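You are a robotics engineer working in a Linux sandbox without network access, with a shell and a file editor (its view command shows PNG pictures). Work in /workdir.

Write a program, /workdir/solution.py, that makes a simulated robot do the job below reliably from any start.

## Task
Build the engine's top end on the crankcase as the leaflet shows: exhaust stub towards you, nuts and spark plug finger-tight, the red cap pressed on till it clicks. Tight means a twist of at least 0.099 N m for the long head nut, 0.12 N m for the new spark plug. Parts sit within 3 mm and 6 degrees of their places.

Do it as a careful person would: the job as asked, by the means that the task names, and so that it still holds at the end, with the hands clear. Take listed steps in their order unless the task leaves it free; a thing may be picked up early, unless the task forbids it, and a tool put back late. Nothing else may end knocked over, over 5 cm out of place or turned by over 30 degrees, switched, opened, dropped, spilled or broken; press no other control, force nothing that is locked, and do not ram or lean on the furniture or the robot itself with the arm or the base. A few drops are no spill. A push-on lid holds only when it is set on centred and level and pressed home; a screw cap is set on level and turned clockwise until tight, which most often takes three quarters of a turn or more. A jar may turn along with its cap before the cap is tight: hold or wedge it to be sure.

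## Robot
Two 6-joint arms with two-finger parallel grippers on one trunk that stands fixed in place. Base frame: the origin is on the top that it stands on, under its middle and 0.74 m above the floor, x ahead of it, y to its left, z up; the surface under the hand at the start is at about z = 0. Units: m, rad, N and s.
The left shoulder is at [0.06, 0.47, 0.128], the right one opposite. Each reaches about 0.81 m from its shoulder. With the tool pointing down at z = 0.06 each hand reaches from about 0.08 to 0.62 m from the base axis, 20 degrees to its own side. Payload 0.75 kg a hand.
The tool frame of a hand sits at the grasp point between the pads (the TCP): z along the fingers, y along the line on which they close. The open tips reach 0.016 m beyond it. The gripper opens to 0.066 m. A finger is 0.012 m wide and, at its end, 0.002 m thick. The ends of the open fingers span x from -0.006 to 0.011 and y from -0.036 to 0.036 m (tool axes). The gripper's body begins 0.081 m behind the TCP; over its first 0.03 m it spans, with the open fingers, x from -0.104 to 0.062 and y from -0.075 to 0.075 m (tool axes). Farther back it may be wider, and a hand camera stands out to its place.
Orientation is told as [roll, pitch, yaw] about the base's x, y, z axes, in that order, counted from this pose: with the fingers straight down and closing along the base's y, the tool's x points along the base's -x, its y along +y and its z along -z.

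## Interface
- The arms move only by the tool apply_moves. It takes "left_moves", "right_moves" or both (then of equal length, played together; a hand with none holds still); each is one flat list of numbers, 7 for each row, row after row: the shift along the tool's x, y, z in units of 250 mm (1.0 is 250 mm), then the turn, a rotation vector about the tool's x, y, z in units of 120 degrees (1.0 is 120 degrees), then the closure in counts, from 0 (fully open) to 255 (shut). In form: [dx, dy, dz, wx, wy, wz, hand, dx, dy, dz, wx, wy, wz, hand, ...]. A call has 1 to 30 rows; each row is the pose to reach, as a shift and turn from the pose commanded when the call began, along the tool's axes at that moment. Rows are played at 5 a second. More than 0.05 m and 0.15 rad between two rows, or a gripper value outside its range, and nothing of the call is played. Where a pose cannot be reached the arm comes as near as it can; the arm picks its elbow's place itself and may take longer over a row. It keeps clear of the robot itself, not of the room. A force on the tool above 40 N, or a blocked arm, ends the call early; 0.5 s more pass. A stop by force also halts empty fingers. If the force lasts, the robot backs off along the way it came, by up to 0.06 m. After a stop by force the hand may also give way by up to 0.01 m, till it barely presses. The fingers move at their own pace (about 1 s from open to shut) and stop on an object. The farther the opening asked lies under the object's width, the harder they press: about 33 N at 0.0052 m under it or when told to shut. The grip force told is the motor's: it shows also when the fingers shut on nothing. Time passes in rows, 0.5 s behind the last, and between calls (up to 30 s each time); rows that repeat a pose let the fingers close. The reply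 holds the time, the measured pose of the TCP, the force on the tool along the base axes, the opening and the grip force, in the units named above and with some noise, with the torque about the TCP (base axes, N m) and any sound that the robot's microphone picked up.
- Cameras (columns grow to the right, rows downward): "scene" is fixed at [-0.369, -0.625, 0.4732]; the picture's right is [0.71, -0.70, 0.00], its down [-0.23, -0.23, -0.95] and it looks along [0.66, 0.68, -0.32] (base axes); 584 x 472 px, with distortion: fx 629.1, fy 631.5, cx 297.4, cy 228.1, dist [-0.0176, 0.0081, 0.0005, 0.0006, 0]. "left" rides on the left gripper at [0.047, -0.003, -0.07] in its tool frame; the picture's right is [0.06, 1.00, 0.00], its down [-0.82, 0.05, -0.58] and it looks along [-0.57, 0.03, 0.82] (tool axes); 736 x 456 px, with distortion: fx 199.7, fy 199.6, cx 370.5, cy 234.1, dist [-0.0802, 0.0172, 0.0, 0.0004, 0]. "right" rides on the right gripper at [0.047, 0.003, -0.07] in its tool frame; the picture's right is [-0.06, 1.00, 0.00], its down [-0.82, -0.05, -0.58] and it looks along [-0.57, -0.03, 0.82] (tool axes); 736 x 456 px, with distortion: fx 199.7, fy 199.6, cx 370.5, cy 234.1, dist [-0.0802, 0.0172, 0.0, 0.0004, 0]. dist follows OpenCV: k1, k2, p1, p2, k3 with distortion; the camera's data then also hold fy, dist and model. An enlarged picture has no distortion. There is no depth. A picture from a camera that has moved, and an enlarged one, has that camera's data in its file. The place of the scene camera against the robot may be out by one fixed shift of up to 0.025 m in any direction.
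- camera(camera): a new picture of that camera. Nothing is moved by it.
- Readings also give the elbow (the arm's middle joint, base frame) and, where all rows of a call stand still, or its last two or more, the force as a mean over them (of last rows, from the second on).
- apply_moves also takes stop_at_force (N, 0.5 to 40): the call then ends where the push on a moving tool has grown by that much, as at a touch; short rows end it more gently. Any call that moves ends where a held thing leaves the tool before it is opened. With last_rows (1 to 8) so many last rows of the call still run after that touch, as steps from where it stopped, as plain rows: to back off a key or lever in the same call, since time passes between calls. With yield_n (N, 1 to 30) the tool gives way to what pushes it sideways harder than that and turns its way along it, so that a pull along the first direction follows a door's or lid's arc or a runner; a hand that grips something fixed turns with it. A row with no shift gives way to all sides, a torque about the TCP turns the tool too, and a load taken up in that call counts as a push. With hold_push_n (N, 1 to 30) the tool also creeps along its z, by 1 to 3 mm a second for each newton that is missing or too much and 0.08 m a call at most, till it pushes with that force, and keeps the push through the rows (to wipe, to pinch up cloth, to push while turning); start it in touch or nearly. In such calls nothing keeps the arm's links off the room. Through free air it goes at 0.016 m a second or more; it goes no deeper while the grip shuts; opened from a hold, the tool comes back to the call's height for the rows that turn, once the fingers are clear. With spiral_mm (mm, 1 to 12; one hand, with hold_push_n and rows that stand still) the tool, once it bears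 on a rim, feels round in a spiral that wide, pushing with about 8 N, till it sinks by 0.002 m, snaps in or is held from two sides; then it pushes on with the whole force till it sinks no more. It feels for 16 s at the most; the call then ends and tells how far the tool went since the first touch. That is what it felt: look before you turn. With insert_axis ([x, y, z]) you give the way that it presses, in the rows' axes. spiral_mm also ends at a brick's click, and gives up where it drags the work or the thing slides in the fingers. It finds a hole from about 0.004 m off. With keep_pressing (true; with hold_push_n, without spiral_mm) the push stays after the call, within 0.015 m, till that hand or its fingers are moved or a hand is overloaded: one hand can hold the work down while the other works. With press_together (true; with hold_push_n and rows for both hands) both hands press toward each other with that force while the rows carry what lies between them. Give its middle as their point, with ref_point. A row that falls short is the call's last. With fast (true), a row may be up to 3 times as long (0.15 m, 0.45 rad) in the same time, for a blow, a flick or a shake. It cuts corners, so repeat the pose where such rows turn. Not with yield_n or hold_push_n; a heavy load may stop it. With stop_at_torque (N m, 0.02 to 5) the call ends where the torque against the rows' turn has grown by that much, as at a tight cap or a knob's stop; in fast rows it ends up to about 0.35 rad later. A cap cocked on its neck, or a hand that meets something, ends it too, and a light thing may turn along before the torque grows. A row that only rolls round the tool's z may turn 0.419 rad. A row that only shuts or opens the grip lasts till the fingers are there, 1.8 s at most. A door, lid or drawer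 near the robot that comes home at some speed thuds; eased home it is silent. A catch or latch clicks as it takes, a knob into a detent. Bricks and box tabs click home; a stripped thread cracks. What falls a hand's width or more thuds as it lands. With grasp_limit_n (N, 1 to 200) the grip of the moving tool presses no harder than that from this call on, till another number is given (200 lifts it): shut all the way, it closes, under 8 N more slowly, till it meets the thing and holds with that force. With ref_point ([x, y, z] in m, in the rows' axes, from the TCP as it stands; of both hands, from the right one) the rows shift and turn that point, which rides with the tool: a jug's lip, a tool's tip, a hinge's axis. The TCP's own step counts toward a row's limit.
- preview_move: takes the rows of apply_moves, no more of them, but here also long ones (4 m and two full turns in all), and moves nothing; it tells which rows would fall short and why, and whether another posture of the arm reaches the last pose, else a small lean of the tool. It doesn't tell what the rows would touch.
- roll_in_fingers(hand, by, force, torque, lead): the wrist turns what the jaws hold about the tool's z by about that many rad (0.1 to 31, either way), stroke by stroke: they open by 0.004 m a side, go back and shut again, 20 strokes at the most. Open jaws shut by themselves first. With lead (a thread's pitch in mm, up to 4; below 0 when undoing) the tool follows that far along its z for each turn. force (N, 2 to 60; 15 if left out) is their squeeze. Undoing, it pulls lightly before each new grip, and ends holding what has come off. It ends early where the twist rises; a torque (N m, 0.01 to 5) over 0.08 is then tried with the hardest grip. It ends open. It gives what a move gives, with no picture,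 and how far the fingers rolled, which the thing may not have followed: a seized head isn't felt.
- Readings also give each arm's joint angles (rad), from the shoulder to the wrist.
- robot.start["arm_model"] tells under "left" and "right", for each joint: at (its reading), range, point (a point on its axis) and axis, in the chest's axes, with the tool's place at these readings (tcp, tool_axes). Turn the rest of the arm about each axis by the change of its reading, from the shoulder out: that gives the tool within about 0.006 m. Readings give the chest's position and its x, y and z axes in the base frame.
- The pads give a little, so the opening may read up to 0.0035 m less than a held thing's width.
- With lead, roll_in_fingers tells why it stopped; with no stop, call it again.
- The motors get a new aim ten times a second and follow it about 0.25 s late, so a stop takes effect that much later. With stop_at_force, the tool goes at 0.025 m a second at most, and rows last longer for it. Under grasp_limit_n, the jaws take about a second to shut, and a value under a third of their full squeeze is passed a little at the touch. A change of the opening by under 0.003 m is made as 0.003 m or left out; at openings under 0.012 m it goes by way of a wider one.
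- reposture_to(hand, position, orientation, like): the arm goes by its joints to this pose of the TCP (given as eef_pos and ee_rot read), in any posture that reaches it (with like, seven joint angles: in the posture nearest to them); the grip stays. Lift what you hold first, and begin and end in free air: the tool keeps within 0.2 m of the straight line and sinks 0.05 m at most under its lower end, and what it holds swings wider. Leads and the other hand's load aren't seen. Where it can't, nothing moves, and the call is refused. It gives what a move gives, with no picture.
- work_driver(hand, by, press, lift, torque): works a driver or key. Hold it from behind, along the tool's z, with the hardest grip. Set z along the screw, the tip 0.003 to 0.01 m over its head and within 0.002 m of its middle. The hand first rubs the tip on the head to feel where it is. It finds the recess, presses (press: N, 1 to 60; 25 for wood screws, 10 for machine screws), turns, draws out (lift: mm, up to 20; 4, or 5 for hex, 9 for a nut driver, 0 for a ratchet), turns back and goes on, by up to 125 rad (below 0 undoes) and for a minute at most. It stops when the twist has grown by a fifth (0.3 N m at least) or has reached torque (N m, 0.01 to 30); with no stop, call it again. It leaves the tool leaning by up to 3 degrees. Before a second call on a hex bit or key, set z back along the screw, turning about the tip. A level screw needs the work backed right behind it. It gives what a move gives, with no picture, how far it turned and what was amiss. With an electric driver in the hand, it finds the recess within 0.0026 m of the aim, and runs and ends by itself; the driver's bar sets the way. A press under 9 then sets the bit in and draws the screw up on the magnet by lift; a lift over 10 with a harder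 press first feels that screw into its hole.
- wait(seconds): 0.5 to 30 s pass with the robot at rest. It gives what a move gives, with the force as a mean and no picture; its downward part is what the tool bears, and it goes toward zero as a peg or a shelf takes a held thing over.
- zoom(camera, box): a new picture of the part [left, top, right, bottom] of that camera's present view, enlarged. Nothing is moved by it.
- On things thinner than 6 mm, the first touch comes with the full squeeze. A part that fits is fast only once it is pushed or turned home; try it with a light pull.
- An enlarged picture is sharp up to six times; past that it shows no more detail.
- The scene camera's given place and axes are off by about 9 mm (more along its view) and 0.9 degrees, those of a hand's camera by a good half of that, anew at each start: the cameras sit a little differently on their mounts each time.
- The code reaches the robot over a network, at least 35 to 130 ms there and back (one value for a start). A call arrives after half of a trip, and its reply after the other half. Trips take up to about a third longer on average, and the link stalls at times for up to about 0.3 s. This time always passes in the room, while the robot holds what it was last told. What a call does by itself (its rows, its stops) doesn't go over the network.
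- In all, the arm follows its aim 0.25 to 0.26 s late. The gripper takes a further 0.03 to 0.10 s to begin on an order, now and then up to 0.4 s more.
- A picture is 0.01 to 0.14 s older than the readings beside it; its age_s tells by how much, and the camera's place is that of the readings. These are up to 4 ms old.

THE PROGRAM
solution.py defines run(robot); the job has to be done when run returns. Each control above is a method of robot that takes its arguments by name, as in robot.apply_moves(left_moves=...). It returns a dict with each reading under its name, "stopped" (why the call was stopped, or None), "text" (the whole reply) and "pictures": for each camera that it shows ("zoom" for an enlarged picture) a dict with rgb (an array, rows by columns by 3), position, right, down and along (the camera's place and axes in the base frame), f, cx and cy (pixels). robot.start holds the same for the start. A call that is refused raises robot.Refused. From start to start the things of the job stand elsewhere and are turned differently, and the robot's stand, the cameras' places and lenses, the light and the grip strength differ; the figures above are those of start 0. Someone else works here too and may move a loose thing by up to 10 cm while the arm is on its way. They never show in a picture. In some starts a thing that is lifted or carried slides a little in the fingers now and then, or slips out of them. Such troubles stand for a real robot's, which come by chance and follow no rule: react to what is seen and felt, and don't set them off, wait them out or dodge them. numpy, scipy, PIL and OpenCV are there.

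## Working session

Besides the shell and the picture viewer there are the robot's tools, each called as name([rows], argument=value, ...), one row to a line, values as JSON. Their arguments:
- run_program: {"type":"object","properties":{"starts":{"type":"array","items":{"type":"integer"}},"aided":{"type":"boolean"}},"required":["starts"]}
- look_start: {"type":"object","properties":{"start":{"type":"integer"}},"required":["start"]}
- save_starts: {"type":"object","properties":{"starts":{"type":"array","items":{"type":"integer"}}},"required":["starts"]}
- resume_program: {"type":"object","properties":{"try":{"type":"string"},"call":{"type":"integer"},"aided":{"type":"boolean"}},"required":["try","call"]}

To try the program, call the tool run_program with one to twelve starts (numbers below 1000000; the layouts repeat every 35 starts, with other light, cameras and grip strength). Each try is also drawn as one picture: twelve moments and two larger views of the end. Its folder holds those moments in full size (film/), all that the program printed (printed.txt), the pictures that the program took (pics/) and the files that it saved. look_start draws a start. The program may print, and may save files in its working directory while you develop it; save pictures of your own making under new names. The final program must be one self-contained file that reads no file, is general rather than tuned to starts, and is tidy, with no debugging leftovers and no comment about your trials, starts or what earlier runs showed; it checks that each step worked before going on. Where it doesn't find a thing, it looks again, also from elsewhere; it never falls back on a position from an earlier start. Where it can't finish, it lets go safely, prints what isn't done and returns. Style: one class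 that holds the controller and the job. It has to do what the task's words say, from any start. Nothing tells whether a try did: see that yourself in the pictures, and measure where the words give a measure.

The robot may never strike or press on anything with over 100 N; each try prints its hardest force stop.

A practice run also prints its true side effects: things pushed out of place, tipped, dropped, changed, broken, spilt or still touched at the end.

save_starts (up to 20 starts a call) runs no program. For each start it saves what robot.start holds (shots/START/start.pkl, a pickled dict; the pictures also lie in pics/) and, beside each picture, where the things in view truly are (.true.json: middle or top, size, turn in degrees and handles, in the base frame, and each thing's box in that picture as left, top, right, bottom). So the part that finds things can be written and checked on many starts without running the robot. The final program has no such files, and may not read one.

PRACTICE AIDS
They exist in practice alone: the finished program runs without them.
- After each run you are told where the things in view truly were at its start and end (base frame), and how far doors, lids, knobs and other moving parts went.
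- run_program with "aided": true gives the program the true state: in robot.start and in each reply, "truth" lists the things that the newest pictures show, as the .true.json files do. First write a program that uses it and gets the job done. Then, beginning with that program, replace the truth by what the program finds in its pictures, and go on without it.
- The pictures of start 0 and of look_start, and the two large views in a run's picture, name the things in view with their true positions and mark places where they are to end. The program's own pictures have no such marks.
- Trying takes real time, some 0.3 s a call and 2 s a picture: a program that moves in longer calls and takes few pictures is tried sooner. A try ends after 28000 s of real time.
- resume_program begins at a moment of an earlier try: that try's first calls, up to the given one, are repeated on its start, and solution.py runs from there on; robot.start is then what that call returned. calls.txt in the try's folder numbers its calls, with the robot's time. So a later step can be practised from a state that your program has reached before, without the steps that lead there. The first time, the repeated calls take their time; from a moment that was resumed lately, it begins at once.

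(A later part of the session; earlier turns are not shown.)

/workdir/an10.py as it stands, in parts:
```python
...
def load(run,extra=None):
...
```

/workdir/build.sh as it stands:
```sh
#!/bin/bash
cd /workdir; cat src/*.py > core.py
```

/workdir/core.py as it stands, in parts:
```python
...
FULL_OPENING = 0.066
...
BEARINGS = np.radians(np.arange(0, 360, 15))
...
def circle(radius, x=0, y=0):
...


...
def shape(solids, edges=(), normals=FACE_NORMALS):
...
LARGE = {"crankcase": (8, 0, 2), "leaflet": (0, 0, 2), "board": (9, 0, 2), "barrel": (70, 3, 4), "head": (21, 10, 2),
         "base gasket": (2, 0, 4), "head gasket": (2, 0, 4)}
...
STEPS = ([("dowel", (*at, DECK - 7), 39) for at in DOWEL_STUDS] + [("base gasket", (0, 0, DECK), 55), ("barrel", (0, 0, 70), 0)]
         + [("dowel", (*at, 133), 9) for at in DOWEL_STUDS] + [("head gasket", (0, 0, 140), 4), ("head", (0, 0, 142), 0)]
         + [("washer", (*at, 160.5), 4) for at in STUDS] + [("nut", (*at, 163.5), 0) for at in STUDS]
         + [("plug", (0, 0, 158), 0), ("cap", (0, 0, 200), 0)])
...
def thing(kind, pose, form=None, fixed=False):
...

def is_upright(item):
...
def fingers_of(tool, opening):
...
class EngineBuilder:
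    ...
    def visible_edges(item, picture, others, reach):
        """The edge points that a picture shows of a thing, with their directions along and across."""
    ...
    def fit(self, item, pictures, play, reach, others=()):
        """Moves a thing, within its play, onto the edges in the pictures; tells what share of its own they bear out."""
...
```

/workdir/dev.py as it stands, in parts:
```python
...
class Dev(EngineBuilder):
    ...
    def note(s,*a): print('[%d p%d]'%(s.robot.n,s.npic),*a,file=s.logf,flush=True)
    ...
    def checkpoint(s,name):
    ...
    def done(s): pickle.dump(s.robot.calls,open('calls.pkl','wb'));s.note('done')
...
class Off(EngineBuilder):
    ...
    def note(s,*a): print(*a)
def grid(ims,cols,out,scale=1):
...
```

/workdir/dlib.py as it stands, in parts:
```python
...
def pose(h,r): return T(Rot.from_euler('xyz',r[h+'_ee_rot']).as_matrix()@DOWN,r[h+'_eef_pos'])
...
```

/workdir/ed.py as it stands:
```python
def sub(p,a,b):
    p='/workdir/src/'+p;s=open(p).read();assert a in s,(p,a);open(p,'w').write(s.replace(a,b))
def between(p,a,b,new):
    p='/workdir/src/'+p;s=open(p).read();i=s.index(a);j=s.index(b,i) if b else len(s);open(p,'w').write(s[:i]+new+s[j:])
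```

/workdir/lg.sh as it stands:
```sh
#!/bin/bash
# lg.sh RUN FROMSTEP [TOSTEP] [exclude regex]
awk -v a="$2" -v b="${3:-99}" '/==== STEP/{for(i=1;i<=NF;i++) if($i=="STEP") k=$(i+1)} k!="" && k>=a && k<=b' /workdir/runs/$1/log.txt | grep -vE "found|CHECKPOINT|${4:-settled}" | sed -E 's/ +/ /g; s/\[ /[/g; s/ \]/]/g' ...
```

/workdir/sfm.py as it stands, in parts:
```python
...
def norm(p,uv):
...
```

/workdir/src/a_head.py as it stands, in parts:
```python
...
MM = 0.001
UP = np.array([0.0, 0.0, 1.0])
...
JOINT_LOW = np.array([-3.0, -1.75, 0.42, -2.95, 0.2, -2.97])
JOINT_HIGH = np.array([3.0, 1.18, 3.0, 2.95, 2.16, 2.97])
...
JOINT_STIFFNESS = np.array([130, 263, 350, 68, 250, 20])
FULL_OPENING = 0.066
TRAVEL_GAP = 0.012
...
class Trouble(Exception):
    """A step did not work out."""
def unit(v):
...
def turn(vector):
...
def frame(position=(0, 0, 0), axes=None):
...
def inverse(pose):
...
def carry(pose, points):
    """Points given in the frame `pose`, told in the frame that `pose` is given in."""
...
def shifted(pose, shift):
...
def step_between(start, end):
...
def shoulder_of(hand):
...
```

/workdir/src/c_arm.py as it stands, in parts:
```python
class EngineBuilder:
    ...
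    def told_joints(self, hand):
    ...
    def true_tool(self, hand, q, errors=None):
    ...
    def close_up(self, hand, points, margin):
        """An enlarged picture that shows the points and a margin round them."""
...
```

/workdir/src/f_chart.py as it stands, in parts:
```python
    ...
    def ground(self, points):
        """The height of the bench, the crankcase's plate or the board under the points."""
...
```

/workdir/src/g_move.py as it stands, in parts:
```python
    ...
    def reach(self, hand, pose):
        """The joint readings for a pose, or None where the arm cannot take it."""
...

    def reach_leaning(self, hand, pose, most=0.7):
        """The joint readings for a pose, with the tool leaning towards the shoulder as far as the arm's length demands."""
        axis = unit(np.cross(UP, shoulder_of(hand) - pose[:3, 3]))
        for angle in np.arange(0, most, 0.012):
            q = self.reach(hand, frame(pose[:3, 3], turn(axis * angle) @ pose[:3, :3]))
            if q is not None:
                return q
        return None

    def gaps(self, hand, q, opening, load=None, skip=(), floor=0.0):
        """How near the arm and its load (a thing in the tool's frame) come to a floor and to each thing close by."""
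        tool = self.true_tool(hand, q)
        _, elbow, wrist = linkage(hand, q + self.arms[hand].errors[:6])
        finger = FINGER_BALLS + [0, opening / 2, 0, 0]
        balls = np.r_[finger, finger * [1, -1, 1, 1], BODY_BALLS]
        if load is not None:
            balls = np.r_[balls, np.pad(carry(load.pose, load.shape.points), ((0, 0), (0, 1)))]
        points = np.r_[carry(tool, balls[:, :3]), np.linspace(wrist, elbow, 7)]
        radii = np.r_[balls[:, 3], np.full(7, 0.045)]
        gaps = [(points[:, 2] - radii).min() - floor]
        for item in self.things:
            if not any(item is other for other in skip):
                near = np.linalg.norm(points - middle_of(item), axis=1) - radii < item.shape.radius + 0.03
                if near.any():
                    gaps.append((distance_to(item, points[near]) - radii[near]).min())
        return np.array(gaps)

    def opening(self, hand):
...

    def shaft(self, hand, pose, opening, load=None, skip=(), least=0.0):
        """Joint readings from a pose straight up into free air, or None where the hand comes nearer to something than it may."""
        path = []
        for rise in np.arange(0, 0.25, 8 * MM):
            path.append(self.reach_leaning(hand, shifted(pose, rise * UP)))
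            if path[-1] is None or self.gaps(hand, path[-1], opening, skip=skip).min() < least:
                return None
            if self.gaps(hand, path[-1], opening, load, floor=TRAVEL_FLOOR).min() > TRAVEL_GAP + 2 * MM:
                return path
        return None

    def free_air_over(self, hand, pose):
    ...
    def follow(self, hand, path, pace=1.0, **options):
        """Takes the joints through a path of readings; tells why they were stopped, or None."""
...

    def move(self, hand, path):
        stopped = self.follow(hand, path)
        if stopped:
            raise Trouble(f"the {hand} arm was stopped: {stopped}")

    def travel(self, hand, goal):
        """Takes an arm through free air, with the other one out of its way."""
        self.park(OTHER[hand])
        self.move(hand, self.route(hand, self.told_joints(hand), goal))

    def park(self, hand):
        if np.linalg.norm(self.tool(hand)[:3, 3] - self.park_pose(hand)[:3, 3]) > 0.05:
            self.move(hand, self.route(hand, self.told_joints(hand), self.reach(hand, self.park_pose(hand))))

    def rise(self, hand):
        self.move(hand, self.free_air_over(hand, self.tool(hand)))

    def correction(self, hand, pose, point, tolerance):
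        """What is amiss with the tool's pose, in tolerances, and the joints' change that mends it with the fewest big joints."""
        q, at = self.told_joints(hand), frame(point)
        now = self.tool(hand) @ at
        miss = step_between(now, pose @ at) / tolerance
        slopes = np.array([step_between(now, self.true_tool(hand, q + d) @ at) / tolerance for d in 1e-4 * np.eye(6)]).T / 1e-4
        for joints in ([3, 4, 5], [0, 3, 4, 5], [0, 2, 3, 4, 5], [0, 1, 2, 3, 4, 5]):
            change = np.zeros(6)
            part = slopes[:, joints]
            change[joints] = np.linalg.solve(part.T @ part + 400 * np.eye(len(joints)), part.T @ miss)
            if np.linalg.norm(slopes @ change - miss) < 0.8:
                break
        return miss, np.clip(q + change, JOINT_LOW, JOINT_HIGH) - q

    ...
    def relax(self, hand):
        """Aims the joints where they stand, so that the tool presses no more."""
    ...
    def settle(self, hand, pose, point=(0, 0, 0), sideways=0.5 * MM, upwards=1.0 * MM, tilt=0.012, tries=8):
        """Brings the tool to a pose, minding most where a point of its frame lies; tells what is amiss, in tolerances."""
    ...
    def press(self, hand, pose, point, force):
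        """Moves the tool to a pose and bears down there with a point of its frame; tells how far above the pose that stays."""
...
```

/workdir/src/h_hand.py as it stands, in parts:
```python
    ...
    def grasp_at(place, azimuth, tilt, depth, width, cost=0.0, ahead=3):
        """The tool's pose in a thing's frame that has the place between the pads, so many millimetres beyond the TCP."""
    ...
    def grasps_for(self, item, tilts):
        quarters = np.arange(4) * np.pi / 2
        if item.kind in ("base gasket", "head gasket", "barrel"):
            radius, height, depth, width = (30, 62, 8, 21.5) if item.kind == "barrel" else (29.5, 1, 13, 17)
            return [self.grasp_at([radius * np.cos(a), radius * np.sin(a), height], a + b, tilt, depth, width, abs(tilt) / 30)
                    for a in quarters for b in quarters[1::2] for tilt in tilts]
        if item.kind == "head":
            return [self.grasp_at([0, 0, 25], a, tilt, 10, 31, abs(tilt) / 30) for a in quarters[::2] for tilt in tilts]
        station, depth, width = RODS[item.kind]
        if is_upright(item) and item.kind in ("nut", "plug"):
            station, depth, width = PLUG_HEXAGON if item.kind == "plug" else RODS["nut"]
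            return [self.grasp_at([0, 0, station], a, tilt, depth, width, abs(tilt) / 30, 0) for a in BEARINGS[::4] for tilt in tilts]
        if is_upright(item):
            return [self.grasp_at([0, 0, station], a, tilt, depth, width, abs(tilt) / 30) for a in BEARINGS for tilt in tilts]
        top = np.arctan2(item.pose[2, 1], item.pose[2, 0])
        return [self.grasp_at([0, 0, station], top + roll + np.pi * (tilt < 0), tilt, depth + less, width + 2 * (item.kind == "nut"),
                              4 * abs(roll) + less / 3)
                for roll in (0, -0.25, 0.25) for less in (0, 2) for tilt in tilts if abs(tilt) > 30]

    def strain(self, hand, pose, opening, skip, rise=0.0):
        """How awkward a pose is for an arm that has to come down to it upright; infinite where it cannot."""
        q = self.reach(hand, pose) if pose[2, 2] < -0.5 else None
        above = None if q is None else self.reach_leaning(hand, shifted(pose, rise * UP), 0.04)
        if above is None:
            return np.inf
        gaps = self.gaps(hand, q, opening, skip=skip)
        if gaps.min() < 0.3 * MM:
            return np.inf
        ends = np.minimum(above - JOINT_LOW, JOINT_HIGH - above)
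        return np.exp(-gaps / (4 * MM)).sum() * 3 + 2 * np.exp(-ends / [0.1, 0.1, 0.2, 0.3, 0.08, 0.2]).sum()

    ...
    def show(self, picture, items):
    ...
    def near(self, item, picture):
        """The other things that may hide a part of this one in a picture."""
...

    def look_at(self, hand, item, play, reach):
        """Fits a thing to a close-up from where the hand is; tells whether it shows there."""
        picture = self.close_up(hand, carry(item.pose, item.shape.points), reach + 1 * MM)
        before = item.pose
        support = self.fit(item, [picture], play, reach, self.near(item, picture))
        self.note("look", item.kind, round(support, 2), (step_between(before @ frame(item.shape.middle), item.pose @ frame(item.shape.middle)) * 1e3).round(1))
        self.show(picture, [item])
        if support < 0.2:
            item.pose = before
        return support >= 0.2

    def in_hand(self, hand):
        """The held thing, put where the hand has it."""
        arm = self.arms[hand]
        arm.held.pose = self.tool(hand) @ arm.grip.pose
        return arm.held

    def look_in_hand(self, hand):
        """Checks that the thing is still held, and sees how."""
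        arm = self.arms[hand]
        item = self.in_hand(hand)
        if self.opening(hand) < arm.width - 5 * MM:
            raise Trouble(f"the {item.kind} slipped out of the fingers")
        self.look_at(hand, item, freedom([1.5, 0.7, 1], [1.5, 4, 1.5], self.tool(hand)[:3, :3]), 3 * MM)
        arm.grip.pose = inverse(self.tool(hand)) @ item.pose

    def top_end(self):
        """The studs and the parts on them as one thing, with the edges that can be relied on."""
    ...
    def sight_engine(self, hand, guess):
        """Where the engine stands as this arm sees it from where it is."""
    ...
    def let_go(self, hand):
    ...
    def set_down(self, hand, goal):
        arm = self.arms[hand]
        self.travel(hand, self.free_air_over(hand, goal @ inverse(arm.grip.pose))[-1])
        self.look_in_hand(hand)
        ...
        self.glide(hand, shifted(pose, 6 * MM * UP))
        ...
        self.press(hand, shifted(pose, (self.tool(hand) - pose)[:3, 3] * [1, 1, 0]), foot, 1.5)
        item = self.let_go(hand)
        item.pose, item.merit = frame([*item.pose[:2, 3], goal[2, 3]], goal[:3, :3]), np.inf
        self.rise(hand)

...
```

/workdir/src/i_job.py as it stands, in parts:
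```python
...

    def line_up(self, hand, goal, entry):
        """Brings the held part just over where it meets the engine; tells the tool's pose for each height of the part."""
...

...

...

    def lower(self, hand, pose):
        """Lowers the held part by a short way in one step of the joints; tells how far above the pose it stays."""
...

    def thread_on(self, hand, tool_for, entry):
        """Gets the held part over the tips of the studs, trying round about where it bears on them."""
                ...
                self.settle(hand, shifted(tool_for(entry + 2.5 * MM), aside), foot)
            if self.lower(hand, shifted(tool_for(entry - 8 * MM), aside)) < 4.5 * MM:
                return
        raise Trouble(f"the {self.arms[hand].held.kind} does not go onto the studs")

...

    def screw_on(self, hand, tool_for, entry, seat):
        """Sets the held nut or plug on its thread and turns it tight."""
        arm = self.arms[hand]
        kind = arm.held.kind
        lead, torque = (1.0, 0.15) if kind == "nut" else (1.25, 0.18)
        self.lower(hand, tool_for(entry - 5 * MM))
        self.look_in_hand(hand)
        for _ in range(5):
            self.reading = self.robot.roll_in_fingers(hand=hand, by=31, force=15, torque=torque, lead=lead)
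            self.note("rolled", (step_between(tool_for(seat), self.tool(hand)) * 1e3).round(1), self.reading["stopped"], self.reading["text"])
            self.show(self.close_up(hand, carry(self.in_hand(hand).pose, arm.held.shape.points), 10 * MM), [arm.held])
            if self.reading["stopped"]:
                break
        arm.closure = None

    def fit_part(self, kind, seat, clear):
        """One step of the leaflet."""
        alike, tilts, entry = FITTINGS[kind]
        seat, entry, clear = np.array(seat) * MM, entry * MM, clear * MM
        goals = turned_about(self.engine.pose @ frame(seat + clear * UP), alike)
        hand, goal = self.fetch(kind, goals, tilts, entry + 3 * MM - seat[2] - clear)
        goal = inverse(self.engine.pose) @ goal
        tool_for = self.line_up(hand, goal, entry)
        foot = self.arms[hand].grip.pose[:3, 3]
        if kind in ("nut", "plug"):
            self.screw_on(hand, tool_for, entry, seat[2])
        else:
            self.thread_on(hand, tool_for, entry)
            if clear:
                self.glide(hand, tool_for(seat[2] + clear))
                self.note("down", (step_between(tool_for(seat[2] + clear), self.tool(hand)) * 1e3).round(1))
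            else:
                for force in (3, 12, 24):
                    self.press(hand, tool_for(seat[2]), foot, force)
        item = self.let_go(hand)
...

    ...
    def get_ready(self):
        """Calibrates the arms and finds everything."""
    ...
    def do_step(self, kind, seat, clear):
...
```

View /workdir/v/a.png

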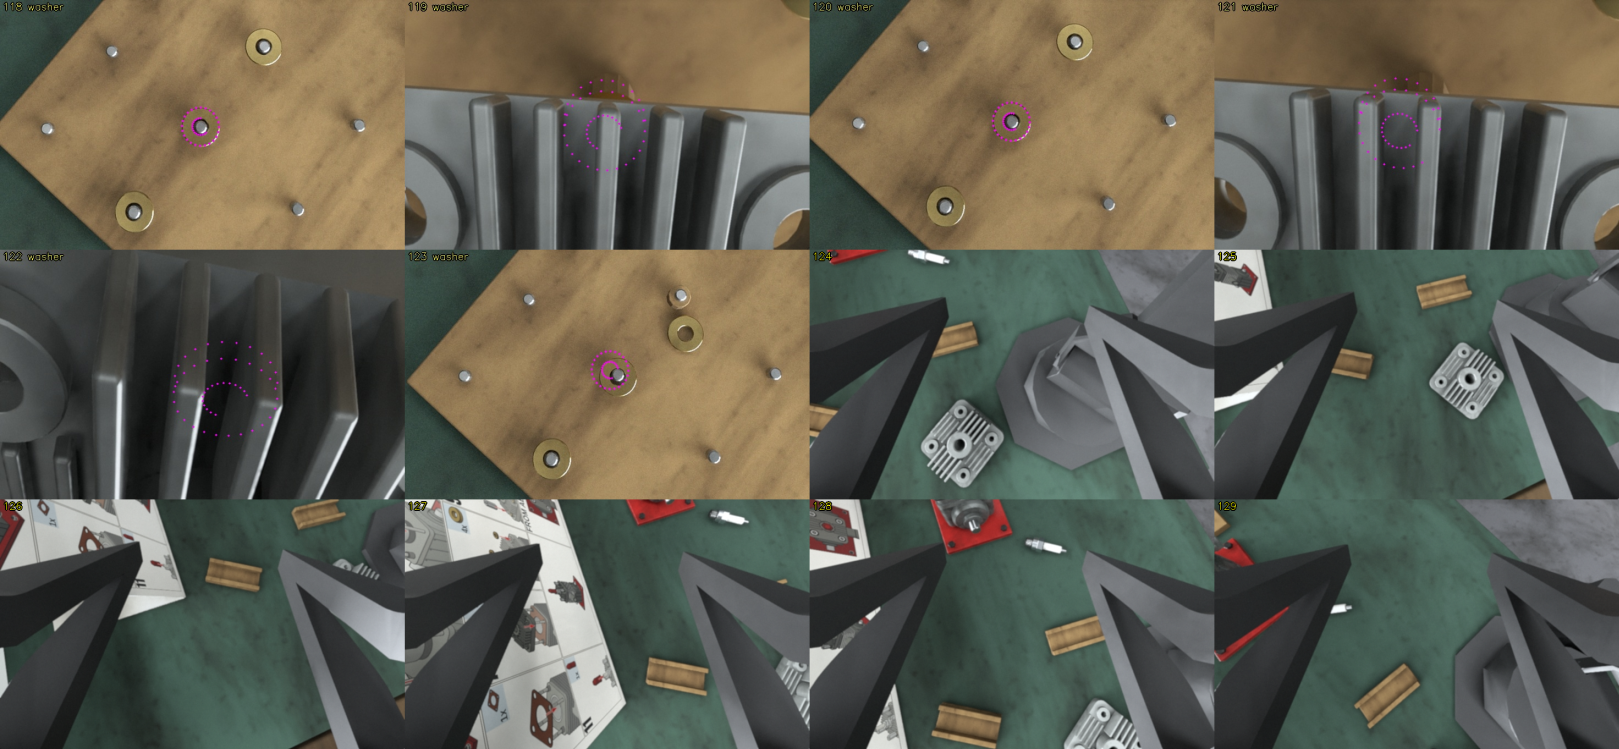

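```bash
cd /workdir; cat > e1.py <<'E'
from ed import *
sub('a_head.py',"FULL_OPENING = 0.066","EASY_ELBOW = 0.85\nFULL_OPENING = 0.066")
between('g_move.py',"    def reach_leaning(","    def gaps(",'''    def reach_leaning(self, hand, pose, most=0.7, elbow=0.0):
        """The joint readings for a pose, with the tool leaning towards the shoulder till the elbow is bent that far."""
        axis = unit(np.cross(UP, shoulder_of(hand) - pose[:3, 3]))
        for angle in np.arange(0, most, 0.012):
            q = self.reach(hand, frame(pose[:3, 3], turn(axis * angle) @ pose[:3, :3]))
            if q is not None and q[2] >= elbow:
                return q
        return None

''')
sub('g_move.py',"""            path.append(self.reach_leaning(hand, shifted(pose, rise * UP)))
""","""            elbow = min(EASY_ELBOW, path[-1][2] - 0.01) if path and rise > straight else 0.0
            path.append(self.reach_leaning(hand, shifted(pose, rise * UP), elbow=elbow))
""")
sub('g_move.py',"skip=(), least=0.0):","skip=(), least=0.0, straight=0.01):")
between('g_move.py',"    def move(self","    def travel(",'''    def move(self, hand, path):
        """Follows a path to its end. Friction in a stretched arm can read as a push, so such an arm may go on after a stop."""
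        for _ in range(4):
            corners = np.array([self.told_joints(hand), *path])
            stopped = self.follow(hand, path)
            if not stopped:
                return
            self.relax(hand)
            if self.told_joints(hand)[2] > EASY_ELBOW + 0.1:
                break
            away = np.linalg.norm(corners - self.told_joints(hand), axis=1)
            path = path[np.argmin(away[:-1] + away[1:] - np.linalg.norm(np.diff(corners, axis=0), axis=1)):]
        raise Trouble(f"the {hand} arm was stopped on its way")

''')
sub('g_move.py',"""    def correction(self""","""    def descend(self, hand, pose):
        \"\"\"Travels to the free air over a pose and comes straight down to it.\"\"\"
        path = self.free_air_over(hand, pose)
        self.travel(hand, path[-1])
        if len(path) > 1:
            self.move(hand, path[-2::-1])

    def correction(self""")
sub('h_hand.py',"""        ends = np.minimum(above - JOINT_LOW, JOINT_HIGH - above)
        return np.exp(-gaps / (4 * MM)).sum() * 3 + 2 * np.exp(-ends / [0.1, 0.1, 0.2, 0.3, 0.08, 0.2]).sum()""",
"""        ends = np.minimum(above - JOINT_LOW, JOINT_HIGH - above)
        return np.exp(-gaps / (4 * MM)).sum() * 3 + np.exp(-ends / [0.1, 0.1, 0.2, 0.3, 0.08, 0.2]) @ [2, 2, 6, 2, 2, 2]""")
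between('h_hand.py',"    def look_at(","    def in_hand(",'''    def look_at(self, hand, item, play, reach, drops=(0,)):
        """Fits a thing to a close-up from where the hand is, trying it lower by each drop; tells whether it shows there."""
        picture = self.close_up(hand, carry(item.pose, item.shape.points), reach + 1 * MM)
        before, others, fits = item.pose, self.near(item, picture), []
        for drop in drops:
            item.pose = shifted(before, -drop * MM * UP)
            fits.append((self.fit(item, [picture], play, reach, others) - 0.003 * abs(drop), item.pose))
        support, item.pose = max(fits, key=lambda fit: fit[0])
        self.note("look", item.kind, [round(fit[0], 2) for fit in fits], (step_between(before @ frame(item.shape.middle), item.pose @ frame(item.shape.middle)) * 1e3).round(1))
        self.show(picture, [item])
        if support < 0.2:
            item.pose = before
        return support >= 0.2

''')
sub('h_hand.py',"self.tool(hand)[:3, :3]), 3 * MM)","self.tool(hand)[:3, :3]), 3 * MM, (0, -3, 3, 6))")
sub('h_hand.py',"""        if is_upright(item):
            return [self.grasp_at([0, 0, station], a, tilt, depth, width, abs(tilt) / 30) for a in BEARINGS for tilt in tilts]""",
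"""        if item.kind == "washer" and item.pose[2, 3] < self.ground(item.pose[None, :3, 3])[0] + 2 * MM:
            depth += 1.6
        if is_upright(item):
            return [self.grasp_at([0, 0, station], a, tilt, depth, width, abs(tilt) / 30) for a in BEARINGS for tilt in tilts]""")
between('i_job.py',"    def line_up(","    def lower(",'''    def lookout(self, hand, pose):
        """Joint readings in the free air near a pose from which the engine shows best past the hand and its load."""
        arm, top, options = self.arms[hand], self.top_end(), []
        for aside in [np.zeros(2), *circle(0.04)[::3], *circle(0.07)[::3]]:
            path = self.shaft(hand, shifted(pose, [*aside, 0]), self.opening(hand), arm.grip, least=-np.inf)
            if path:
                view, tool = self.view(hand, path[-1]), self.true_tool(hand, path[-1])
                view.fingers = fingers_of(tool, arm.width)
                places = self.visible_edges(top, view, [thing(arm.held.kind, tool @ arm.grip.pose)], 4 * MM)[0]
                options.append((min(len(places), 200) / 200 - 4 * np.linalg.norm(aside) + 2 * min(path[-1][2] - EASY_ELBOW, 0), path[-1]))
        if not options:
            raise Trouble(f"the {hand} arm does not get over the engine")
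        return max(options, key=lambda option: option[0])[1]

    def line_up(self, hand, goal, entry):
        """Brings the held part just over where it meets the engine; tells the tool's pose for each height of the part."""
        arm = self.arms[hand]

        def tool_for(height):
            return engine @ frame([*goal[:2, 3], height], goal[:3, :3]) @ inverse(arm.grip.pose)

        engine = self.engine.pose
        self.travel(hand, self.lookout(hand, tool_for(entry + 3 * MM)))
        self.look_in_hand(hand)
        engine = self.sight_engine(hand, engine)
        self.descend(hand, tool_for(entry + 5 * MM))
        self.settle(hand, tool_for(entry + 3.5 * MM), arm.grip.pose[:3, 3], sideways=1 * MM, upwards=1.5 * MM, tries=3)
        self.look_in_hand(hand)
        if arm.held.kind not in LARGE:
            engine = self.sight_engine(hand, engine)
        self.settle(hand, tool_for(entry + 2.5 * MM), arm.grip.pose[:3, 3])
        return tool_for

''')
sub('i_job.py',"""            if self.lower(hand, shifted(tool_for(entry - 8 * MM), aside)) < 4.5 * MM:
                return
""","""            short = self.lower(hand, shifted(tool_for(entry - 8 * MM), aside))
            if short < 2.5 * MM or short < 6 * MM and self.lower(hand, shifted(tool_for(entry - 12 * MM), aside)) < 6.5 * MM:
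                return
""")
sub('i_job.py',"""                for force in (3, 12, 24):
                    self.press(hand, tool_for(seat[2]), foot, force)""","""                self.press(hand, tool_for(seat[2]), foot, 4)""")
sub('i_job.py',"""        item = self.let_go(hand)
        item.pose, item.fixed""","""        item = self.let_go(hand)
        item.pose, item.fixed""")
E
python e1.py; ./build.sh; cat > solution.py <<'E'
import sys; sys.path.insert(0,'/workdir')
from dev import *
def run(robot):
    b=Dev(robot)
    try:
        b.get_ready();b.checkpoint('ready')
        for k,step in enumerate(STEPS[:13]):
            b.note('==== STEP',k,step);b.do_step(*step);b.checkpoint('s%d'%k)
    except Exception: b.note(traceback.format_exc())
    b.done()
E
sed -n 105,113p src/f_chart.py; python -c "import core"
```

```text
    def ground(self, points):
        """The height of the bench, the crankcase's plate or the board under the points."""
        heights = np.zeros(len(points))
        for item in self.things:
            if item.kind in ("crankcase", "board"):
                extent = item.shape.solids[0].max(0)
                heights[(np.abs(carry(inverse(item.pose), points)[:, :2]) < extent[:2]).all(1)] = extent[2]
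        return heights
```

```bash
cd /workdir; cat > e2.py <<'E'
from ed import *
between('i_job.py',"    def screw_on(","    def fit_part(",'''    def screw_on(self, hand, tool_for, entry, seat):
        """Sets the held nut or plug on its thread and turns it tight."""
        arm = self.arms[hand]
        kind = arm.held.kind
        lead, torque = (1.0, 0.15) if kind == "nut" else (1.25, 0.18)
        self.lower(hand, tool_for(entry - 5 * MM))
        self.look_in_hand(hand)
        for _ in range(5):
            self.reading = self.robot.roll_in_fingers(hand=hand, by=31, force=15, torque=torque, lead=lead)
            self.note("rolled", (step_between(tool_for(seat), self.tool(hand)) * 1e3).round(1), self.opening(hand), self.reading["stopped"],
                      [l for l in self.reading["text"].split("\\n") if not l.startswith(("left_", "right_", "chest"))])
            self.show(self.close_up(hand, carry(self.in_hand(hand).pose, arm.held.shape.points), 10 * MM), [arm.held])
            if self.reading["stopped"] or "twist" in self.reading["text"]:
                break
        arm.closure = 255 * (1 - self.opening(hand) / FULL_OPENING)

    def push_on(self, hand, tool_for, entry):
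        foot = self.arms[hand].grip.pose[:3, 3]
        for height in np.arange(entry - 6 * MM, entry - 45 * MM, -5 * MM):
            short = self.lower(hand, tool_for(height))
            self.note("cap at", height + short)
            if short > 6 * MM:
                break
        self.look_in_hand(hand)
        for force in (8, 16, 24):
            short = self.press(hand, shifted(self.tool(hand), -2 * MM * UP), foot, force)
            self.note("cap at", self.in_hand(hand).pose[:3, 3], self.reading["text"][-200:])
            self.look_in_hand(hand)

''')
sub('i_job.py',"""        else:
            self.thread_on(hand, tool_for, entry)
""","""        elif kind == "cap":
            self.push_on(hand, tool_for, entry)
        else:
            self.thread_on(hand, tool_for, entry)
""")
E
python e2.py; ./build.sh; sed -i 's/STEPS\[:13\]/STEPS/' solution.py
```

```text
(no output)
```

run_program(starts=[0,1,14])

```text
start 0: the program ran to its end; ended at 1190 s after 827 calls; force stops 0; side effects: none; picture: runs/024_start0/film.png
truly, at the start (base frame, m): grey base gasket middle [0.278, 0.267, 0.016], turned -87.0 degrees; copper head gasket middle [0.417, 0.292, 0.016], turned -96.0 degrees; black cylinder barrel middle [0.407, 0.161, 0.035], turned -60.0 degrees; finned cylinder head middle [0.221, 0.113, 0.015], turned 30.0 degrees; hollow dowel middle [0.28, -0.286, 0.016], turned -11.0 degrees; thick washer middle [0.308, -0.162, 0.021], turned -90.0 degrees; hollow dowel middle [0.507, -0.248, 0.007], turned -25.0 degrees; thick washer middle [0.308, -0.206, 0.021], turned -90.0 degrees; hollow dowel middle [0.149, -0.197, 0.007], turned 147.0 degrees; thick washer middle [0.308, -0.25, 0.021], turned -90.0 degrees; thick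 washer middle [0.308, -0.294, 0.021], turned -90.0 degrees; long head nut middle [0.196, -0.006, 0.007], turned 144.0 degrees; long head nut middle [0.416, -0.022, 0.007], turned -150.0 degrees; long head nut middle [0.418, -0.271, 0.016], turned -54.0 degrees; long head nut middle [0.494, -0.027, 0.007], turned 122.0 degrees; new spark plug middle [0.171, -0.117, 0.01], turned 60.0 degrees
truly, at the end (base frame, m):

start 1: the program ran to its end; ended at 1259 s after 730 calls; force stops 0; side effects: none; picture: runs/024_start1/film.png
truly, at the start (base frame, m): grey base gasket middle [0.207, 0.34, 0.016], turned -94.0 degrees; copper head gasket middle [0.391, 0.396, 0.016], turned -121.0 degrees; black cylinder barrel middle [0.374, 0.252, 0.035], turned -179.0 degrees; finned cylinder head middle [0.106, 0.041, 0.015], turned -88.0 degrees; hollow dowel middle [0.173, 0.039, 0.007], turned 158.0 degrees; thick washer middle [0.305, -0.052, 0.021], turned -87.0 degrees; hollow dowel middle [0.411, 0.043, 0.007], turned 113.0 degrees; thick washer middle [0.308, -0.096, 0.021], turned -87.0 degrees; hollow dowel middle [0.416, 0.072, 0.007], turned -134.0 degrees; thick washer middle [0.31, -0.14, 0.021], turned -87.0 degrees; hollow dowel middle [0.216, 0.119, 0.007], turned -67.0 degrees; thick washer middle [0.313, -0.184, 0.021], turned -87.0 degrees; long head nut middle [0.225, -0.278, 0.007], turned -103.0 degrees; long head nut middle [0.305, -0.247, 0.007], turned -85.0 degrees; long head nut middle [0.246, -0.105, 0.016], turned 106.0 degrees; long head nut middle [0.571, -0.106, 0.007], turned -101.0 degrees
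truly, at the end (base frame, m):

start 14: the program ran to its end; ended at 648 s after 455 calls; force stops 0; side effects: engine head is still touched; picture: runs/024_start14/film.png
truly, at the start (base frame, m): grey base gasket middle [0.129, 0.285, 0.016], turned -94.0 degrees; copper head gasket middle [0.414, 0.33, 0.016], turned -85.0 degrees; black cylinder barrel middle [0.355, 0.189, 0.035], turned 128.0 degrees; finned cylinder head middle [0.352, 0.054, 0.015], turned -71.0 degrees; hollow dowel middle [0.098, -0.081, 0.007], turned 147.0 degrees; thick washer middle [0.258, -0.112, 0.021], turned -90.0 degrees; hollow dowel middle [0.256, 0.188, 0.007], turned 44.0 degrees; thick washer middle [0.258, -0.156, 0.021], turned -90.0 degrees; hollow dowel middle [0.18, 0.086, 0.005], turned 72.0 degrees; thick washer middle [0.258, -0.2, 0.021], turned -90.0 degrees; hollow dowel middle [0.137, -0.176, 0.007], turned -65.0 degrees; thick washer middle [0.258, -0.244, 0.021], turned -90.0 degrees; long head nut middle [0.26, -0.341, 0.007], turned 94.0 degrees; long head nut middle [0.147, 0.053, 0.007], turned 131.0 degrees; long head nut middle [0.361, -0.326, 0.007], turned -89.0 degrees; long head nut middle [0.108, -0.318, 0.007], turned 64.0 degrees
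truly, at the end (base frame, m): grey base gasket middle [0.245, 0.02, 0.069], turned 0.0 degrees; copper head gasket middle [0.245, 0.02, 0.14], turned 0.0 degrees; black cylinder barrel middle [0.23, 0.02, 0.105], turned -90.0 degrees; finned cylinder head middle [0.353, 0.055, 0.106], turned -72.0 degrees; hollow dowel middle [0.273, -0.008, 0.14], turned -17.0 degrees; thick washer middle [0.258, -0.112, 0.021], turned -90.0 degrees; hollow dowel middle [0.217, 0.048, 0.068], turned -150.0 degrees; thick washer middle [0.258, -0.156, 0.021], turned -90.0 degrees; thick washer middle [0.258, -0.2, 0.021], turned -90.0 degrees; thick washer middle [0.258, -0.244, 0.021], turned -90.0 degrees; long head nut middle [0.26, -0.341, 0.007], turned 94.0 degrees; long head nut middle [0.147, 0.053, 0.007], turned 131.0 degrees; long head nut middle [0.361, -0.326, 0.007], turned -89.0 degrees; long head nut middle [0.108, -0.318, 0.007], turned 64.0 degrees; new spark plug middle [0.2, -0.303, 0.01], turned -105.0 degrees; red plug cap middle [0.117, -0.012, 0.01], turned 167.0 degrees
```

```bash
cd /workdir; for s in 0 1 14; do echo "#### $s"; grep -E "STEP|TROUBLE|Error|Trouble|over seat|stopped" runs/024_start$s/log.txt | cut -c1-130 | awk '/STEP/{printf "\n%s ", $5; next}{printf "| %s ", $0}' | sed -E 's/ +/ /g' | cut -c1-420; done
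```

```text
#### 0

0 
1 | [169 p62] TROUBLE the dowel is no longer where it was 
2 | [255 p81] over seat base gasket True 3.5 
3 | [291 p90] over seat barrel True -0.6 
4 | [295 p91] TROUBLE no clear way for the left arm 
5 
6 | [484 p139] over seat head gasket True -1.4 
7 | [525 p148] over seat head True -0.1 
8 | [562 p158] over seat washer True -0.9 
9 | [596 p168] over seat washer True -1.4 
10 | [632 p178] over seat washer True -0.3 
11 | [701 p207] over seat washer True -1.5 
12 | [715 p211] TROUBLE no clear way for the right arm | [761 p221] rolled [ -1.7 1.7 6.3 -1.1 6.2 -2337.2] 0.0124 the arm has no room for the strokes ['t: 1056.7', 'fing 
13 | [821 p236] rolled [ -0.4 -3.5 6.5 9.6 -16.5 2714. ] 0.0124 the arm has no room for the strokes ['t: 1185.6', 'fingers ro | [824 p237] TROUBLE the right arm has no way up from a place | raise Trouble(f"the {hand} arm has no way up from a place") | core.Trouble: the right arm has no way up from a place 
 | raise Trouble(f"the {hand} arm has no way up from a place") | core.Trouble: the right arm has no way up from a place 
#### 1

0 
1 
2 | [225 p77] over seat base gasket True -0.6 
3 | [241 p81] stopped left stopped in row 10 (left hand): the held thing left the tool; the commanded pose is now the measured one | [242 p81] TROUBLE the left arm was stopped on its way 
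4 
5 
6 | [432 p135] over seat head gasket True -1.3 
7 | [461 p144] over seat head True -0.2 
8 | [492 p154] over seat washer True 2.4 
9 | [542 p166] over seat washer True 0.4 
10 | [583 p176] over seat washer True 0.2 
11 | [617 p186] over seat washer True -1.1 
12 | [669 p202] rolled [ 0. -0.1 -6.1 -11.5 -4.6 1265.1] 0.0658 the force on the tool changed by as much as was asked; the co | [675 p205] over seat nut True 1.7 
13 | [726 p219] rolled [ -1. 0.2 52.5 -5.8 5.6 651.9] 0.066 the force on the tool changed by as much as was asked; the commanded | [729 p220] TROUBLE the left arm has no way up from a place | raise Trouble(f"the {hand} arm has no way up from a place") | core.Trouble: the left arm has no way up from a place 
 | raise Trouble(f"the {hand} arm has no way up from a place") | core.Trouble: the left arm has no way up from a place 
#### 14

0 
1 
2 | [250 p82] over seat base gasket True -0.9 
3 | [297 p92] over seat barrel True -0.5 
4 | [303 p93] TROUBLE no clear way for the left arm 
5 
6 | [438 p123] over seat head gasket True -1.1 
7 | [453 p127] TROUBLE no clear way for the left arm | raise Trouble(f"no clear way for the {hand} arm") | core.Trouble: no clear way for the left arm 
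 | raise Trouble(f"no clear way for the {hand} arm") | core.Trouble: no clear way for the left arm 
```

```bash
cd /workdir; ls -la --time-style=full-iso runs/024_start0/log.txt runs/024_start1/log.txt | cut -c30-; W=420 ./lg.sh 024_start0 12 13 "settled|File|self\.|\^" | head -60;  echo; W=420 ./lg.sh 024_start1 12 13 "settled|File|self\.|\^" | head -50
```

```text
1 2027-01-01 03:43:39.139387511 +0000 runs/024_start0/log.txt
7 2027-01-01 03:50:21.679404489 +0000 runs/024_start1/log.txt
[701 p207] ==== STEP 12 ('nut', (-28, 28, 163.5), 0)
[704 p208] examine nut [0.63, 0.16, 0.11, 0.64, 0.41, 0.36] False [0.411 -0.0214 0.0072]
[704 p208] plan nut right 3.56 168 [0.7 0.85 1.07 0.6 1.21 1.46] [0.69 0.81 1.29 1.12 0.91 -1.8]
[704 p208] plan nut left 3.72 24 [-0.88 0.95 0.71 -0.02 1.48 -1.16] [-1.15 0.59 0.81 -0.02 1.73 0.4]
[704 p208] plan nut right 6.47 264 [0.61 0.92 1.1 0.95 1.29 -1.92] [1.29 0.45 1.78 0.75 0.58 1.77]
[704 p208] plan nut left 2.45 36 [-1.42 0.42 1.67 -0.02 1.04 -1.96] [-1.15 0.59 0.81 -0.02 1.73 0.4]
[704 p208] plan nut right 3.86 192 [0.7 0.85 1.07 0.6 1.21 1.46] [0.77 0.95 1. 1.04 0.91 -1.6]
[704 p208] plan nut left 2.3 24 [-0.81 0.73 1.12 -0.02 1.28 -1.09] [-1.15 0.59 0.81 -0.02 1.73 0.4]
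[707 p209] look nut [0.6] [0. 0.7 -0.1 5.6 4. -2.3]
[709 p210] look nut [0.64] [0.1 -0.2 -0.3 3.9 2. 1.2]
[713 p211] look nut [0.69] [-0.2 -0.5 -0.3 1. 2.3 -1.2]
[714 p211] closed 0.0139 [-1. -0.7 0.4 3.1 -1. 3.1]
[715 p211] TROUBLE no clear way for the right arm
[721 p212] look nut [0.89, 0.79, 0.86, 0.35] [-0.3 -0. -0.2 4.3 -14.6 -4.3]
[725 p212] pressed 1.5 [0.3 -1. 0.2] [-2.7, -3.2, 6.9] None
[731 p213] examine nut [0.61, 0.44, 0.37, 0.3, 0.3] True [0.421 0.0207 0.0121]
[731 p213] plan nut left 3.71 24 [-0.88 0.95 0.71 -0.02 1.48 -1.16] [-1.15 0.59 0.81 -0.02 1.73 0.4]
[734 p214] look nut [0.52] [-0.2 -1.5 0.5 0. 0. 6.9]
[736 p215] look nut [0.59] [1.3 0.7 1. 0. 0. -16.6]
[744 p216] look nut [0.63] [-0.8 -0.3 -0.7 0. 0. -4.]
[745 p216] closed 0.0121 [0.2 -0.6 1.4 -3.4 -1.6 5.7]
[748 p217] look nut [0.69, 0.6, 0.67, 0.5] [0.4 0. -0.3 -11.1 0.5 1.3]
[749 p218] studs 0.46 [0.6 -0.8 0.9 0.7 0.5 -2.3]
[753 p219] look nut [0.77, 0.65, 0.74, 0.55] [0.5 0.1 -0.3 -10.1 -1.9 3.9]
[754 p220] studs 0.4 [0.3 0.3 0.1 -0.1 1.4 7.6]
[759 p220] lowered [-0. -0.6 6.6] [7.4, -13.3, 6.9]
[760 p221] look nut [0.74, 0.62, 0.72, 0.55] [0.5 0.1 -0.3 -9.9 -1.5 3.1]
[761 p221] rolled [-1.7 1.7 6.3 -1.1 6.2 -2337.2] 0.0124 the arm has no room for the strokes ['t: 1056.7', 'fingers rolled: 2.321', 'strokes: 5', 'stopped: the arm has no room for the strokes']
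[765 p222] ==== STEP 13 ('nut', (28, -28, 163.5), 0)
[769 p223] examine nut [0.59, 0.17, 0.12, 0.58, 0.47, 0.4] False [0.4895 -0.0286 0.0066]
[769 p223] plan nut right 4.76 192 [0.86 0.65 1.46 -0.35 0.39 -2.66] [0.66 0.77 1.36 1.13 0.93 -1.85]
[769 p223] plan nut right 7.69 36 [0.93 1.08 0.46 -0.04 1.57 0.69] [1.03 0.47 1.03 -0.04 1.61 -0.52]
[769 p223] plan nut right 13.69 216 [0.88 0.63 1.71 -2.29 0.22 2.43] [1.3 1.14 0.48 0.4 1.92 0.87]
[769 p223] plan nut right 1.47 36 [1.47 0.67 1.25 -0.04 1.19 0.44] [1.03 0.47 1.03 -0.04 1.61 -0.52]
[769 p223] plan nut right 4.86 192 [0.86 0.65 1.46 -0.35 0.39 -2.66] [0.54 0.81 1.29 0.99 1.23 -1.98]
[769 p223] plan nut right 1.6 24 [0.87 0.79 1.02 -0.04 1.3 1.41] [1.03 0.47 1.03 -0.04 1.61 -0.52]
[773 p224] look nut [0.64] [-1.4 1.2 0.2 1.4 -0.8 -1.2]
[775 p225] look nut [0.67] [0.6 -0.9 -0.5 -4.3 1. 1.]
[782 p226] look nut [0.72] [-0.2 0.6 0.4 -3.1 0. 0.3]
[783 p226] closed 0.0139 [0.5 -1.4 0.2 -4.3 -5.4 -8.7]
[786 p227] look nut [0.35, 0.15, 0.46, 0.38] [-0.7 -0. -3.4 56.9 38.4 5.8]
[789 p227] pressed 1.5 [0.5 0.5 3.5] [-15.5, -9.4, 7.6] None
[795 p228] examine nut [0.48, 0.81, 0.48, 0.7, 0.68] True [0.419 -0.0589 0.0122]
[795 p228] plan nut right 1.62 24 [0.87 0.79 1.02 -0.04 1.3 0.88] [1.03 0.47 1.03 -0.04 1.61 -0.52]
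[799 p229] look nut [0.71] [0.7 1.4 0.3 0. 0. 5.7]
[801 p230] look nut [0.63] [-0.9 -0.6 -0.4 0. 0. -15.3]
[805 p231] look nut [0.67] [0. 0.3 0.3 0. 0. 0.8]
[806 p231] closed 0.0121 [0.7 0.3 0.2 6.5 6.1 -1.]
[809 p232] look nut [0.78, 0.78, 0.6, 0.54] [-0.3 -0.1 0.4 -3.6 -8.4 3.7]
[810 p233] studs 0.45 [-1.2 0.3 0.2 1.5 0.1 -7.5]
[814 p234] look nut [0.83, 0.82, 0.61, 0.36] [-0.4 -0.1 0.4 -3.4 -8.6 3.1]
[815 p235] studs 0.47 [-0.1 -0.1 0.5 0.1 0.9 -4.5]
[819 p235] lowered [-0.4 0.3 4.4] [11.9, 19.3, 15.1]
[820 p236] look nut [0.79, 0.79, 0.59, 0.39] [-0.4 -0.1 0.5 -6.8 -8.8 3.6]
[821 p236] rolled [-0.4 -3.5 6.5 9.6 -16.5 2714.] 0.0124 the arm has no room for the strokes ['t: 1185.6', 'fingers rolled: 3.176', 'strokes: 5', 'stopped: the arm has no room for the strokes']
[824 p237] TROUBLE the right arm has no way up from a place
[827 p237] Traceback (most recent call last):
 raise Trouble(f"the {hand} arm has no way up from a place")
core.Trouble: the right arm has no way up from a place


[617 p186] ==== STEP 12 ('nut', (-28, 28, 163.5), 0)
[620 p187] examine nut [0.62, 0.23, 0.19, 0.61, 0.37, 0.5] False [0.307 -0.2455 0.0076]
[620 p187] plan nut right 2.89 168 [0.6 0.53 1.66 0.18 1.52 0.27] [1.11 0.42 2.05 1.52 0.78 -2.35]
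[620 p187] plan nut left 0.98 36 [-1.41 0.54 1.47 0.02 1.14 -0.86] [-1.06 0.23 1.39 0.02 1.53 0.53]
[620 p187] plan nut right 2.94 168 [0.6 0.53 1.66 0.18 1.52 0.27] [1.02 0.38 2.13 1.3 0.98 -2.43]
[620 p187] plan nut left 1.2 36 [-1.46 0.74 1.11 0.02 1.3 -1.18] [-1.06 0.23 1.39 0.02 1.53 0.53]
[620 p187] plan nut right 3.02 168 [0.6 0.53 1.66 0.18 1.52 0.27] [1.22 0.52 1.85 1.49 0.7 -2.2]
[620 p187] plan nut left 2.03 36 [-1.43 0.36 1.78 0.02 1.01 2.26] [-1.06 0.23 1.39 0.02 1.53 0.53]
[623 p188] look nut [0.73] [-0.3 -0.2 0. -1.9 8.3 1.7]
[625 p189] look nut [0.79] [0.5 0.1 -0.5 -3. 8.3 -1.6]
[631 p190] look nut [0.77] [-0.1 0.2 -0.3 -0.4 8.8 0.6]
[632 p190] closed 0.0138 [0.6 0.8 0.3 -1.6 15.4 -2.1]
[635 p191] look nut [0.9, 0.88, 0.81, 0.43] [-0.4 -0.2 0.1 -2.4 -2.1 0.3]
[637 p191] pressed 1.5 [-0.2 0.3 1.] [-1.5, 0.3, 8.2] None
[643 p192] examine nut [0.79, 0.51, 0.79, 0.5, 0.51] True [0.1397 0.0005 0.0122]
[643 p192] plan nut left 0.97 36 [-1.41 0.54 1.47 0.02 1.14 -0.86] [-1.06 0.23 1.39 0.02 1.53 0.53]
[647 p193] look nut [0.57] [-0.4 0.4 0.2 0. 0. 7.9]
[649 p194] look nut [0.61] [0.6 0.2 0.1 0. 0. -0.4]
[652 p195] look nut [0.64] [0. -0.1 0.1 0. 0. -3.1]
[653 p195] closed 0.0122 [0. -0.6 -0.5 3.9 2.3 1.7]
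[656 p196] look nut [0.75, 0.65, 0.7, 0.54] [0.7 0.4 -0.3 -2.5 -0.5 0.1]
[657 p197] studs 0.37 [0.6 -0.1 1.4 0.8 0.7 0.2]
[661 p198] look nut [0.75, 0.66, 0.72, 0.57] [0.7 0.5 -0.3 -0.6 -0.9 -0.2]
[662 p199] studs 0.4 [-0.4 0.2 0.6 0.5 1.4 0.5]
[663 p199] lowered [-0.3 -0.6 -0.7] [6.9, -11.1, 7.0]
[664 p200] look nut [0.72, 0.61, 0.69, 0.49] [0.6 0.3 -0.4 -7.8 -3.7 -2.]
[665 p200] rolled [-0.9 -1. -0.5 6.7 -0.5 -2156.8] 0.061 None ['t: 963.9', 'fingers rolled: 3.892', 'strokes: 6']
[667 p201] rolled [14.6 17.4 -7.3 42. 38. -2218.1] 0.0623 None ['t: 1033.3', 'fingers rolled: 5.445', 'strokes: 3']
[669 p202] rolled [0. -0.1 -6.1 -11.5 -4.6 1265.1] 0.0658 the force on the tool changed by as much as was asked; the commanded pose is now the measured one ['t: 1104.5', 'stopped: the force on the tool changed by as much as was asked; the commanded pose is now the measured one', 'fingers rolled: 3.002', 'strokes: 4']
[674 p204] studs 0.49 [1. -0.1 -0.6 0.4 0.3 5.]
[675 p205] look nut [0.31] [0. 0.2 -0.3 -6.7 -0.5 -0.1]
[675 p205] over seat nut True 1.7
[675 p205] ==== STEP 13 ('nut', (28, -28, 163.5), 0)
[678 p206] examine nut [0.59, 0.21, 0.12, 0.6, 0.39, 0.46] False [0.2284 -0.2778 0.0072]
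[678 p206] plan nut right 3.61 168 [1.39 -0.04 2.59 -0.96 0.8 -0.96] [1.11 0.42 2.05 1.52 0.78 -2.35]
[678 p206] plan nut left 1.93 36 [-1.41 0.54 1.47 0.02 1.14 -0.86] [-1.02 0.54 0.9 0.02 1.7 -2.57]
[678 p206] plan nut right 3.66 168 [1.39 -0.04 2.59 -0.96 0.8 -0.96] [1.02 0.38 2.13 1.3 0.98 -2.43]
[678 p206] plan nut left 2.15 36 [-1.46 0.74 1.11 0.02 1.3 -1.18] [-1.02 0.54 0.9 0.02 1.7 -2.57]
[678 p206] plan nut right 3.74 168 [1.39 -0.04 2.59 -0.96 0.8 -0.96] [1.22 0.52 1.85 1.49 0.71 -2.2]
[678 p206] plan nut left 2.98 36 [-1.43 0.36 1.78 0.02 1.01 2.26] [-1.02 0.54 0.9 0.02 1.7 -2.57]
[681 p207] look nut [0.68] [-1.9 -0.3 0.1 -1.4 -5.1 6.]
[683 p208] look nut [0.7] [0. -0.8 -0.6 0.1 -8.4 -3.7]
[686 p209] look nut [0.75] [0.1 0.4 -0.3 -1. -6.1 -0.2]
[687 p209] closed 0.0138 [0.4 -0.8 0.4 4.9 11. 1.4]
[690 p210] look nut [0.82, 0.88, 0.86, 0.42] [0.1 -1. 0.1 -7.9 -10.7 -4.8]
[692 p210] pressed 1.5 [-0.5 -0. 0.7] [0.2, 4.7, 7.8] None
[698 p211] examine nut [0.83, 0.52, 0.83, 0.52, 0.51] True [0.1411 -0.0002 0.0122]
[698 p211] plan nut left 1.92 36 [-1.4 0.54 1.47 0.02 1.14 -0.85] [-1.02 0.54 0.9 0.02 1.7 -2.57]
[702 p212] look nut [0.57] [0. 0.4 0.5 0. 0. 0.9]
[704 p213] look nut [0.6] [-0.2 0.7 -0. 0. 0. -5.7]
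```

```bash
cd /workdir
python - <<'E'
from dev import *
ims=[]
for run,ids in (('024_start1',[199,200,201,202,203,205]),('024_start0',[220,221,222,236,237])):
    for i in ids:
        f=f'runs/{run}/o/%04d.jpg'%i
        if os.path.exists(f): ims.append(cv2.imread(f)[...,::-1])
grid(ims,4,'v/a.png',.6)
E
grep -A0 roll_in runs/024_start*/calls_full.txt | cut -c1-330
```

```text
runs/024_start0/calls_full.txt:761 roll_in_fingers {'hand': 'left', 'by': 31, 'force': 15, 'torque': 0.15, 'lead': 1.0} 1056.7 ['fingers rolled: 2.321', 'strokes: 5', 'stopped: the arm has no room for the strokes']
--
runs/024_start0/calls_full.txt:821 roll_in_fingers {'hand': 'right', 'by': 31, 'force': 15, 'torque': 0.15, 'lead': 1.0} 1185.6 ['fingers rolled: 3.176', 'strokes: 5', 'stopped: the arm has no room for the strokes']
--
runs/024_start1/calls_full.txt:665 roll_in_fingers {'hand': 'left', 'by': 31, 'force': 15, 'torque': 0.15, 'lead': 1.0} 963.9 ['fingers rolled: 3.892', 'strokes: 6']
runs/024_start1/calls_full.txt:667 roll_in_fingers {'hand': 'left', 'by': 31, 'force': 15, 'torque': 0.15, 'lead': 1.0} 1033.3 ['fingers rolled: 5.445', 'strokes: 3']
runs/024_start1/calls_full.txt:669 roll_in_fingers {'hand': 'left', 'by': 31, 'force': 15, 'torque': 0.15, 'lead': 1.0} 1104.5 ['stopped: the force on the tool changed by as much as was asked; the commanded pose is now the measured one', 'fingers rolled: 3.002', 'strokes: 4']
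--
runs/024_start1/calls_full.txt:726 roll_in_fingers {'hand': 'left', 'by': 31, 'force': 15, 'torque': 0.15, 'lead': 1.0} 1256.1 ['stopped: the force on the tool changed by as much as was asked; the commanded pose is now the measured one', 'fingers rolled: 8.5', 'strokes: 5']
```

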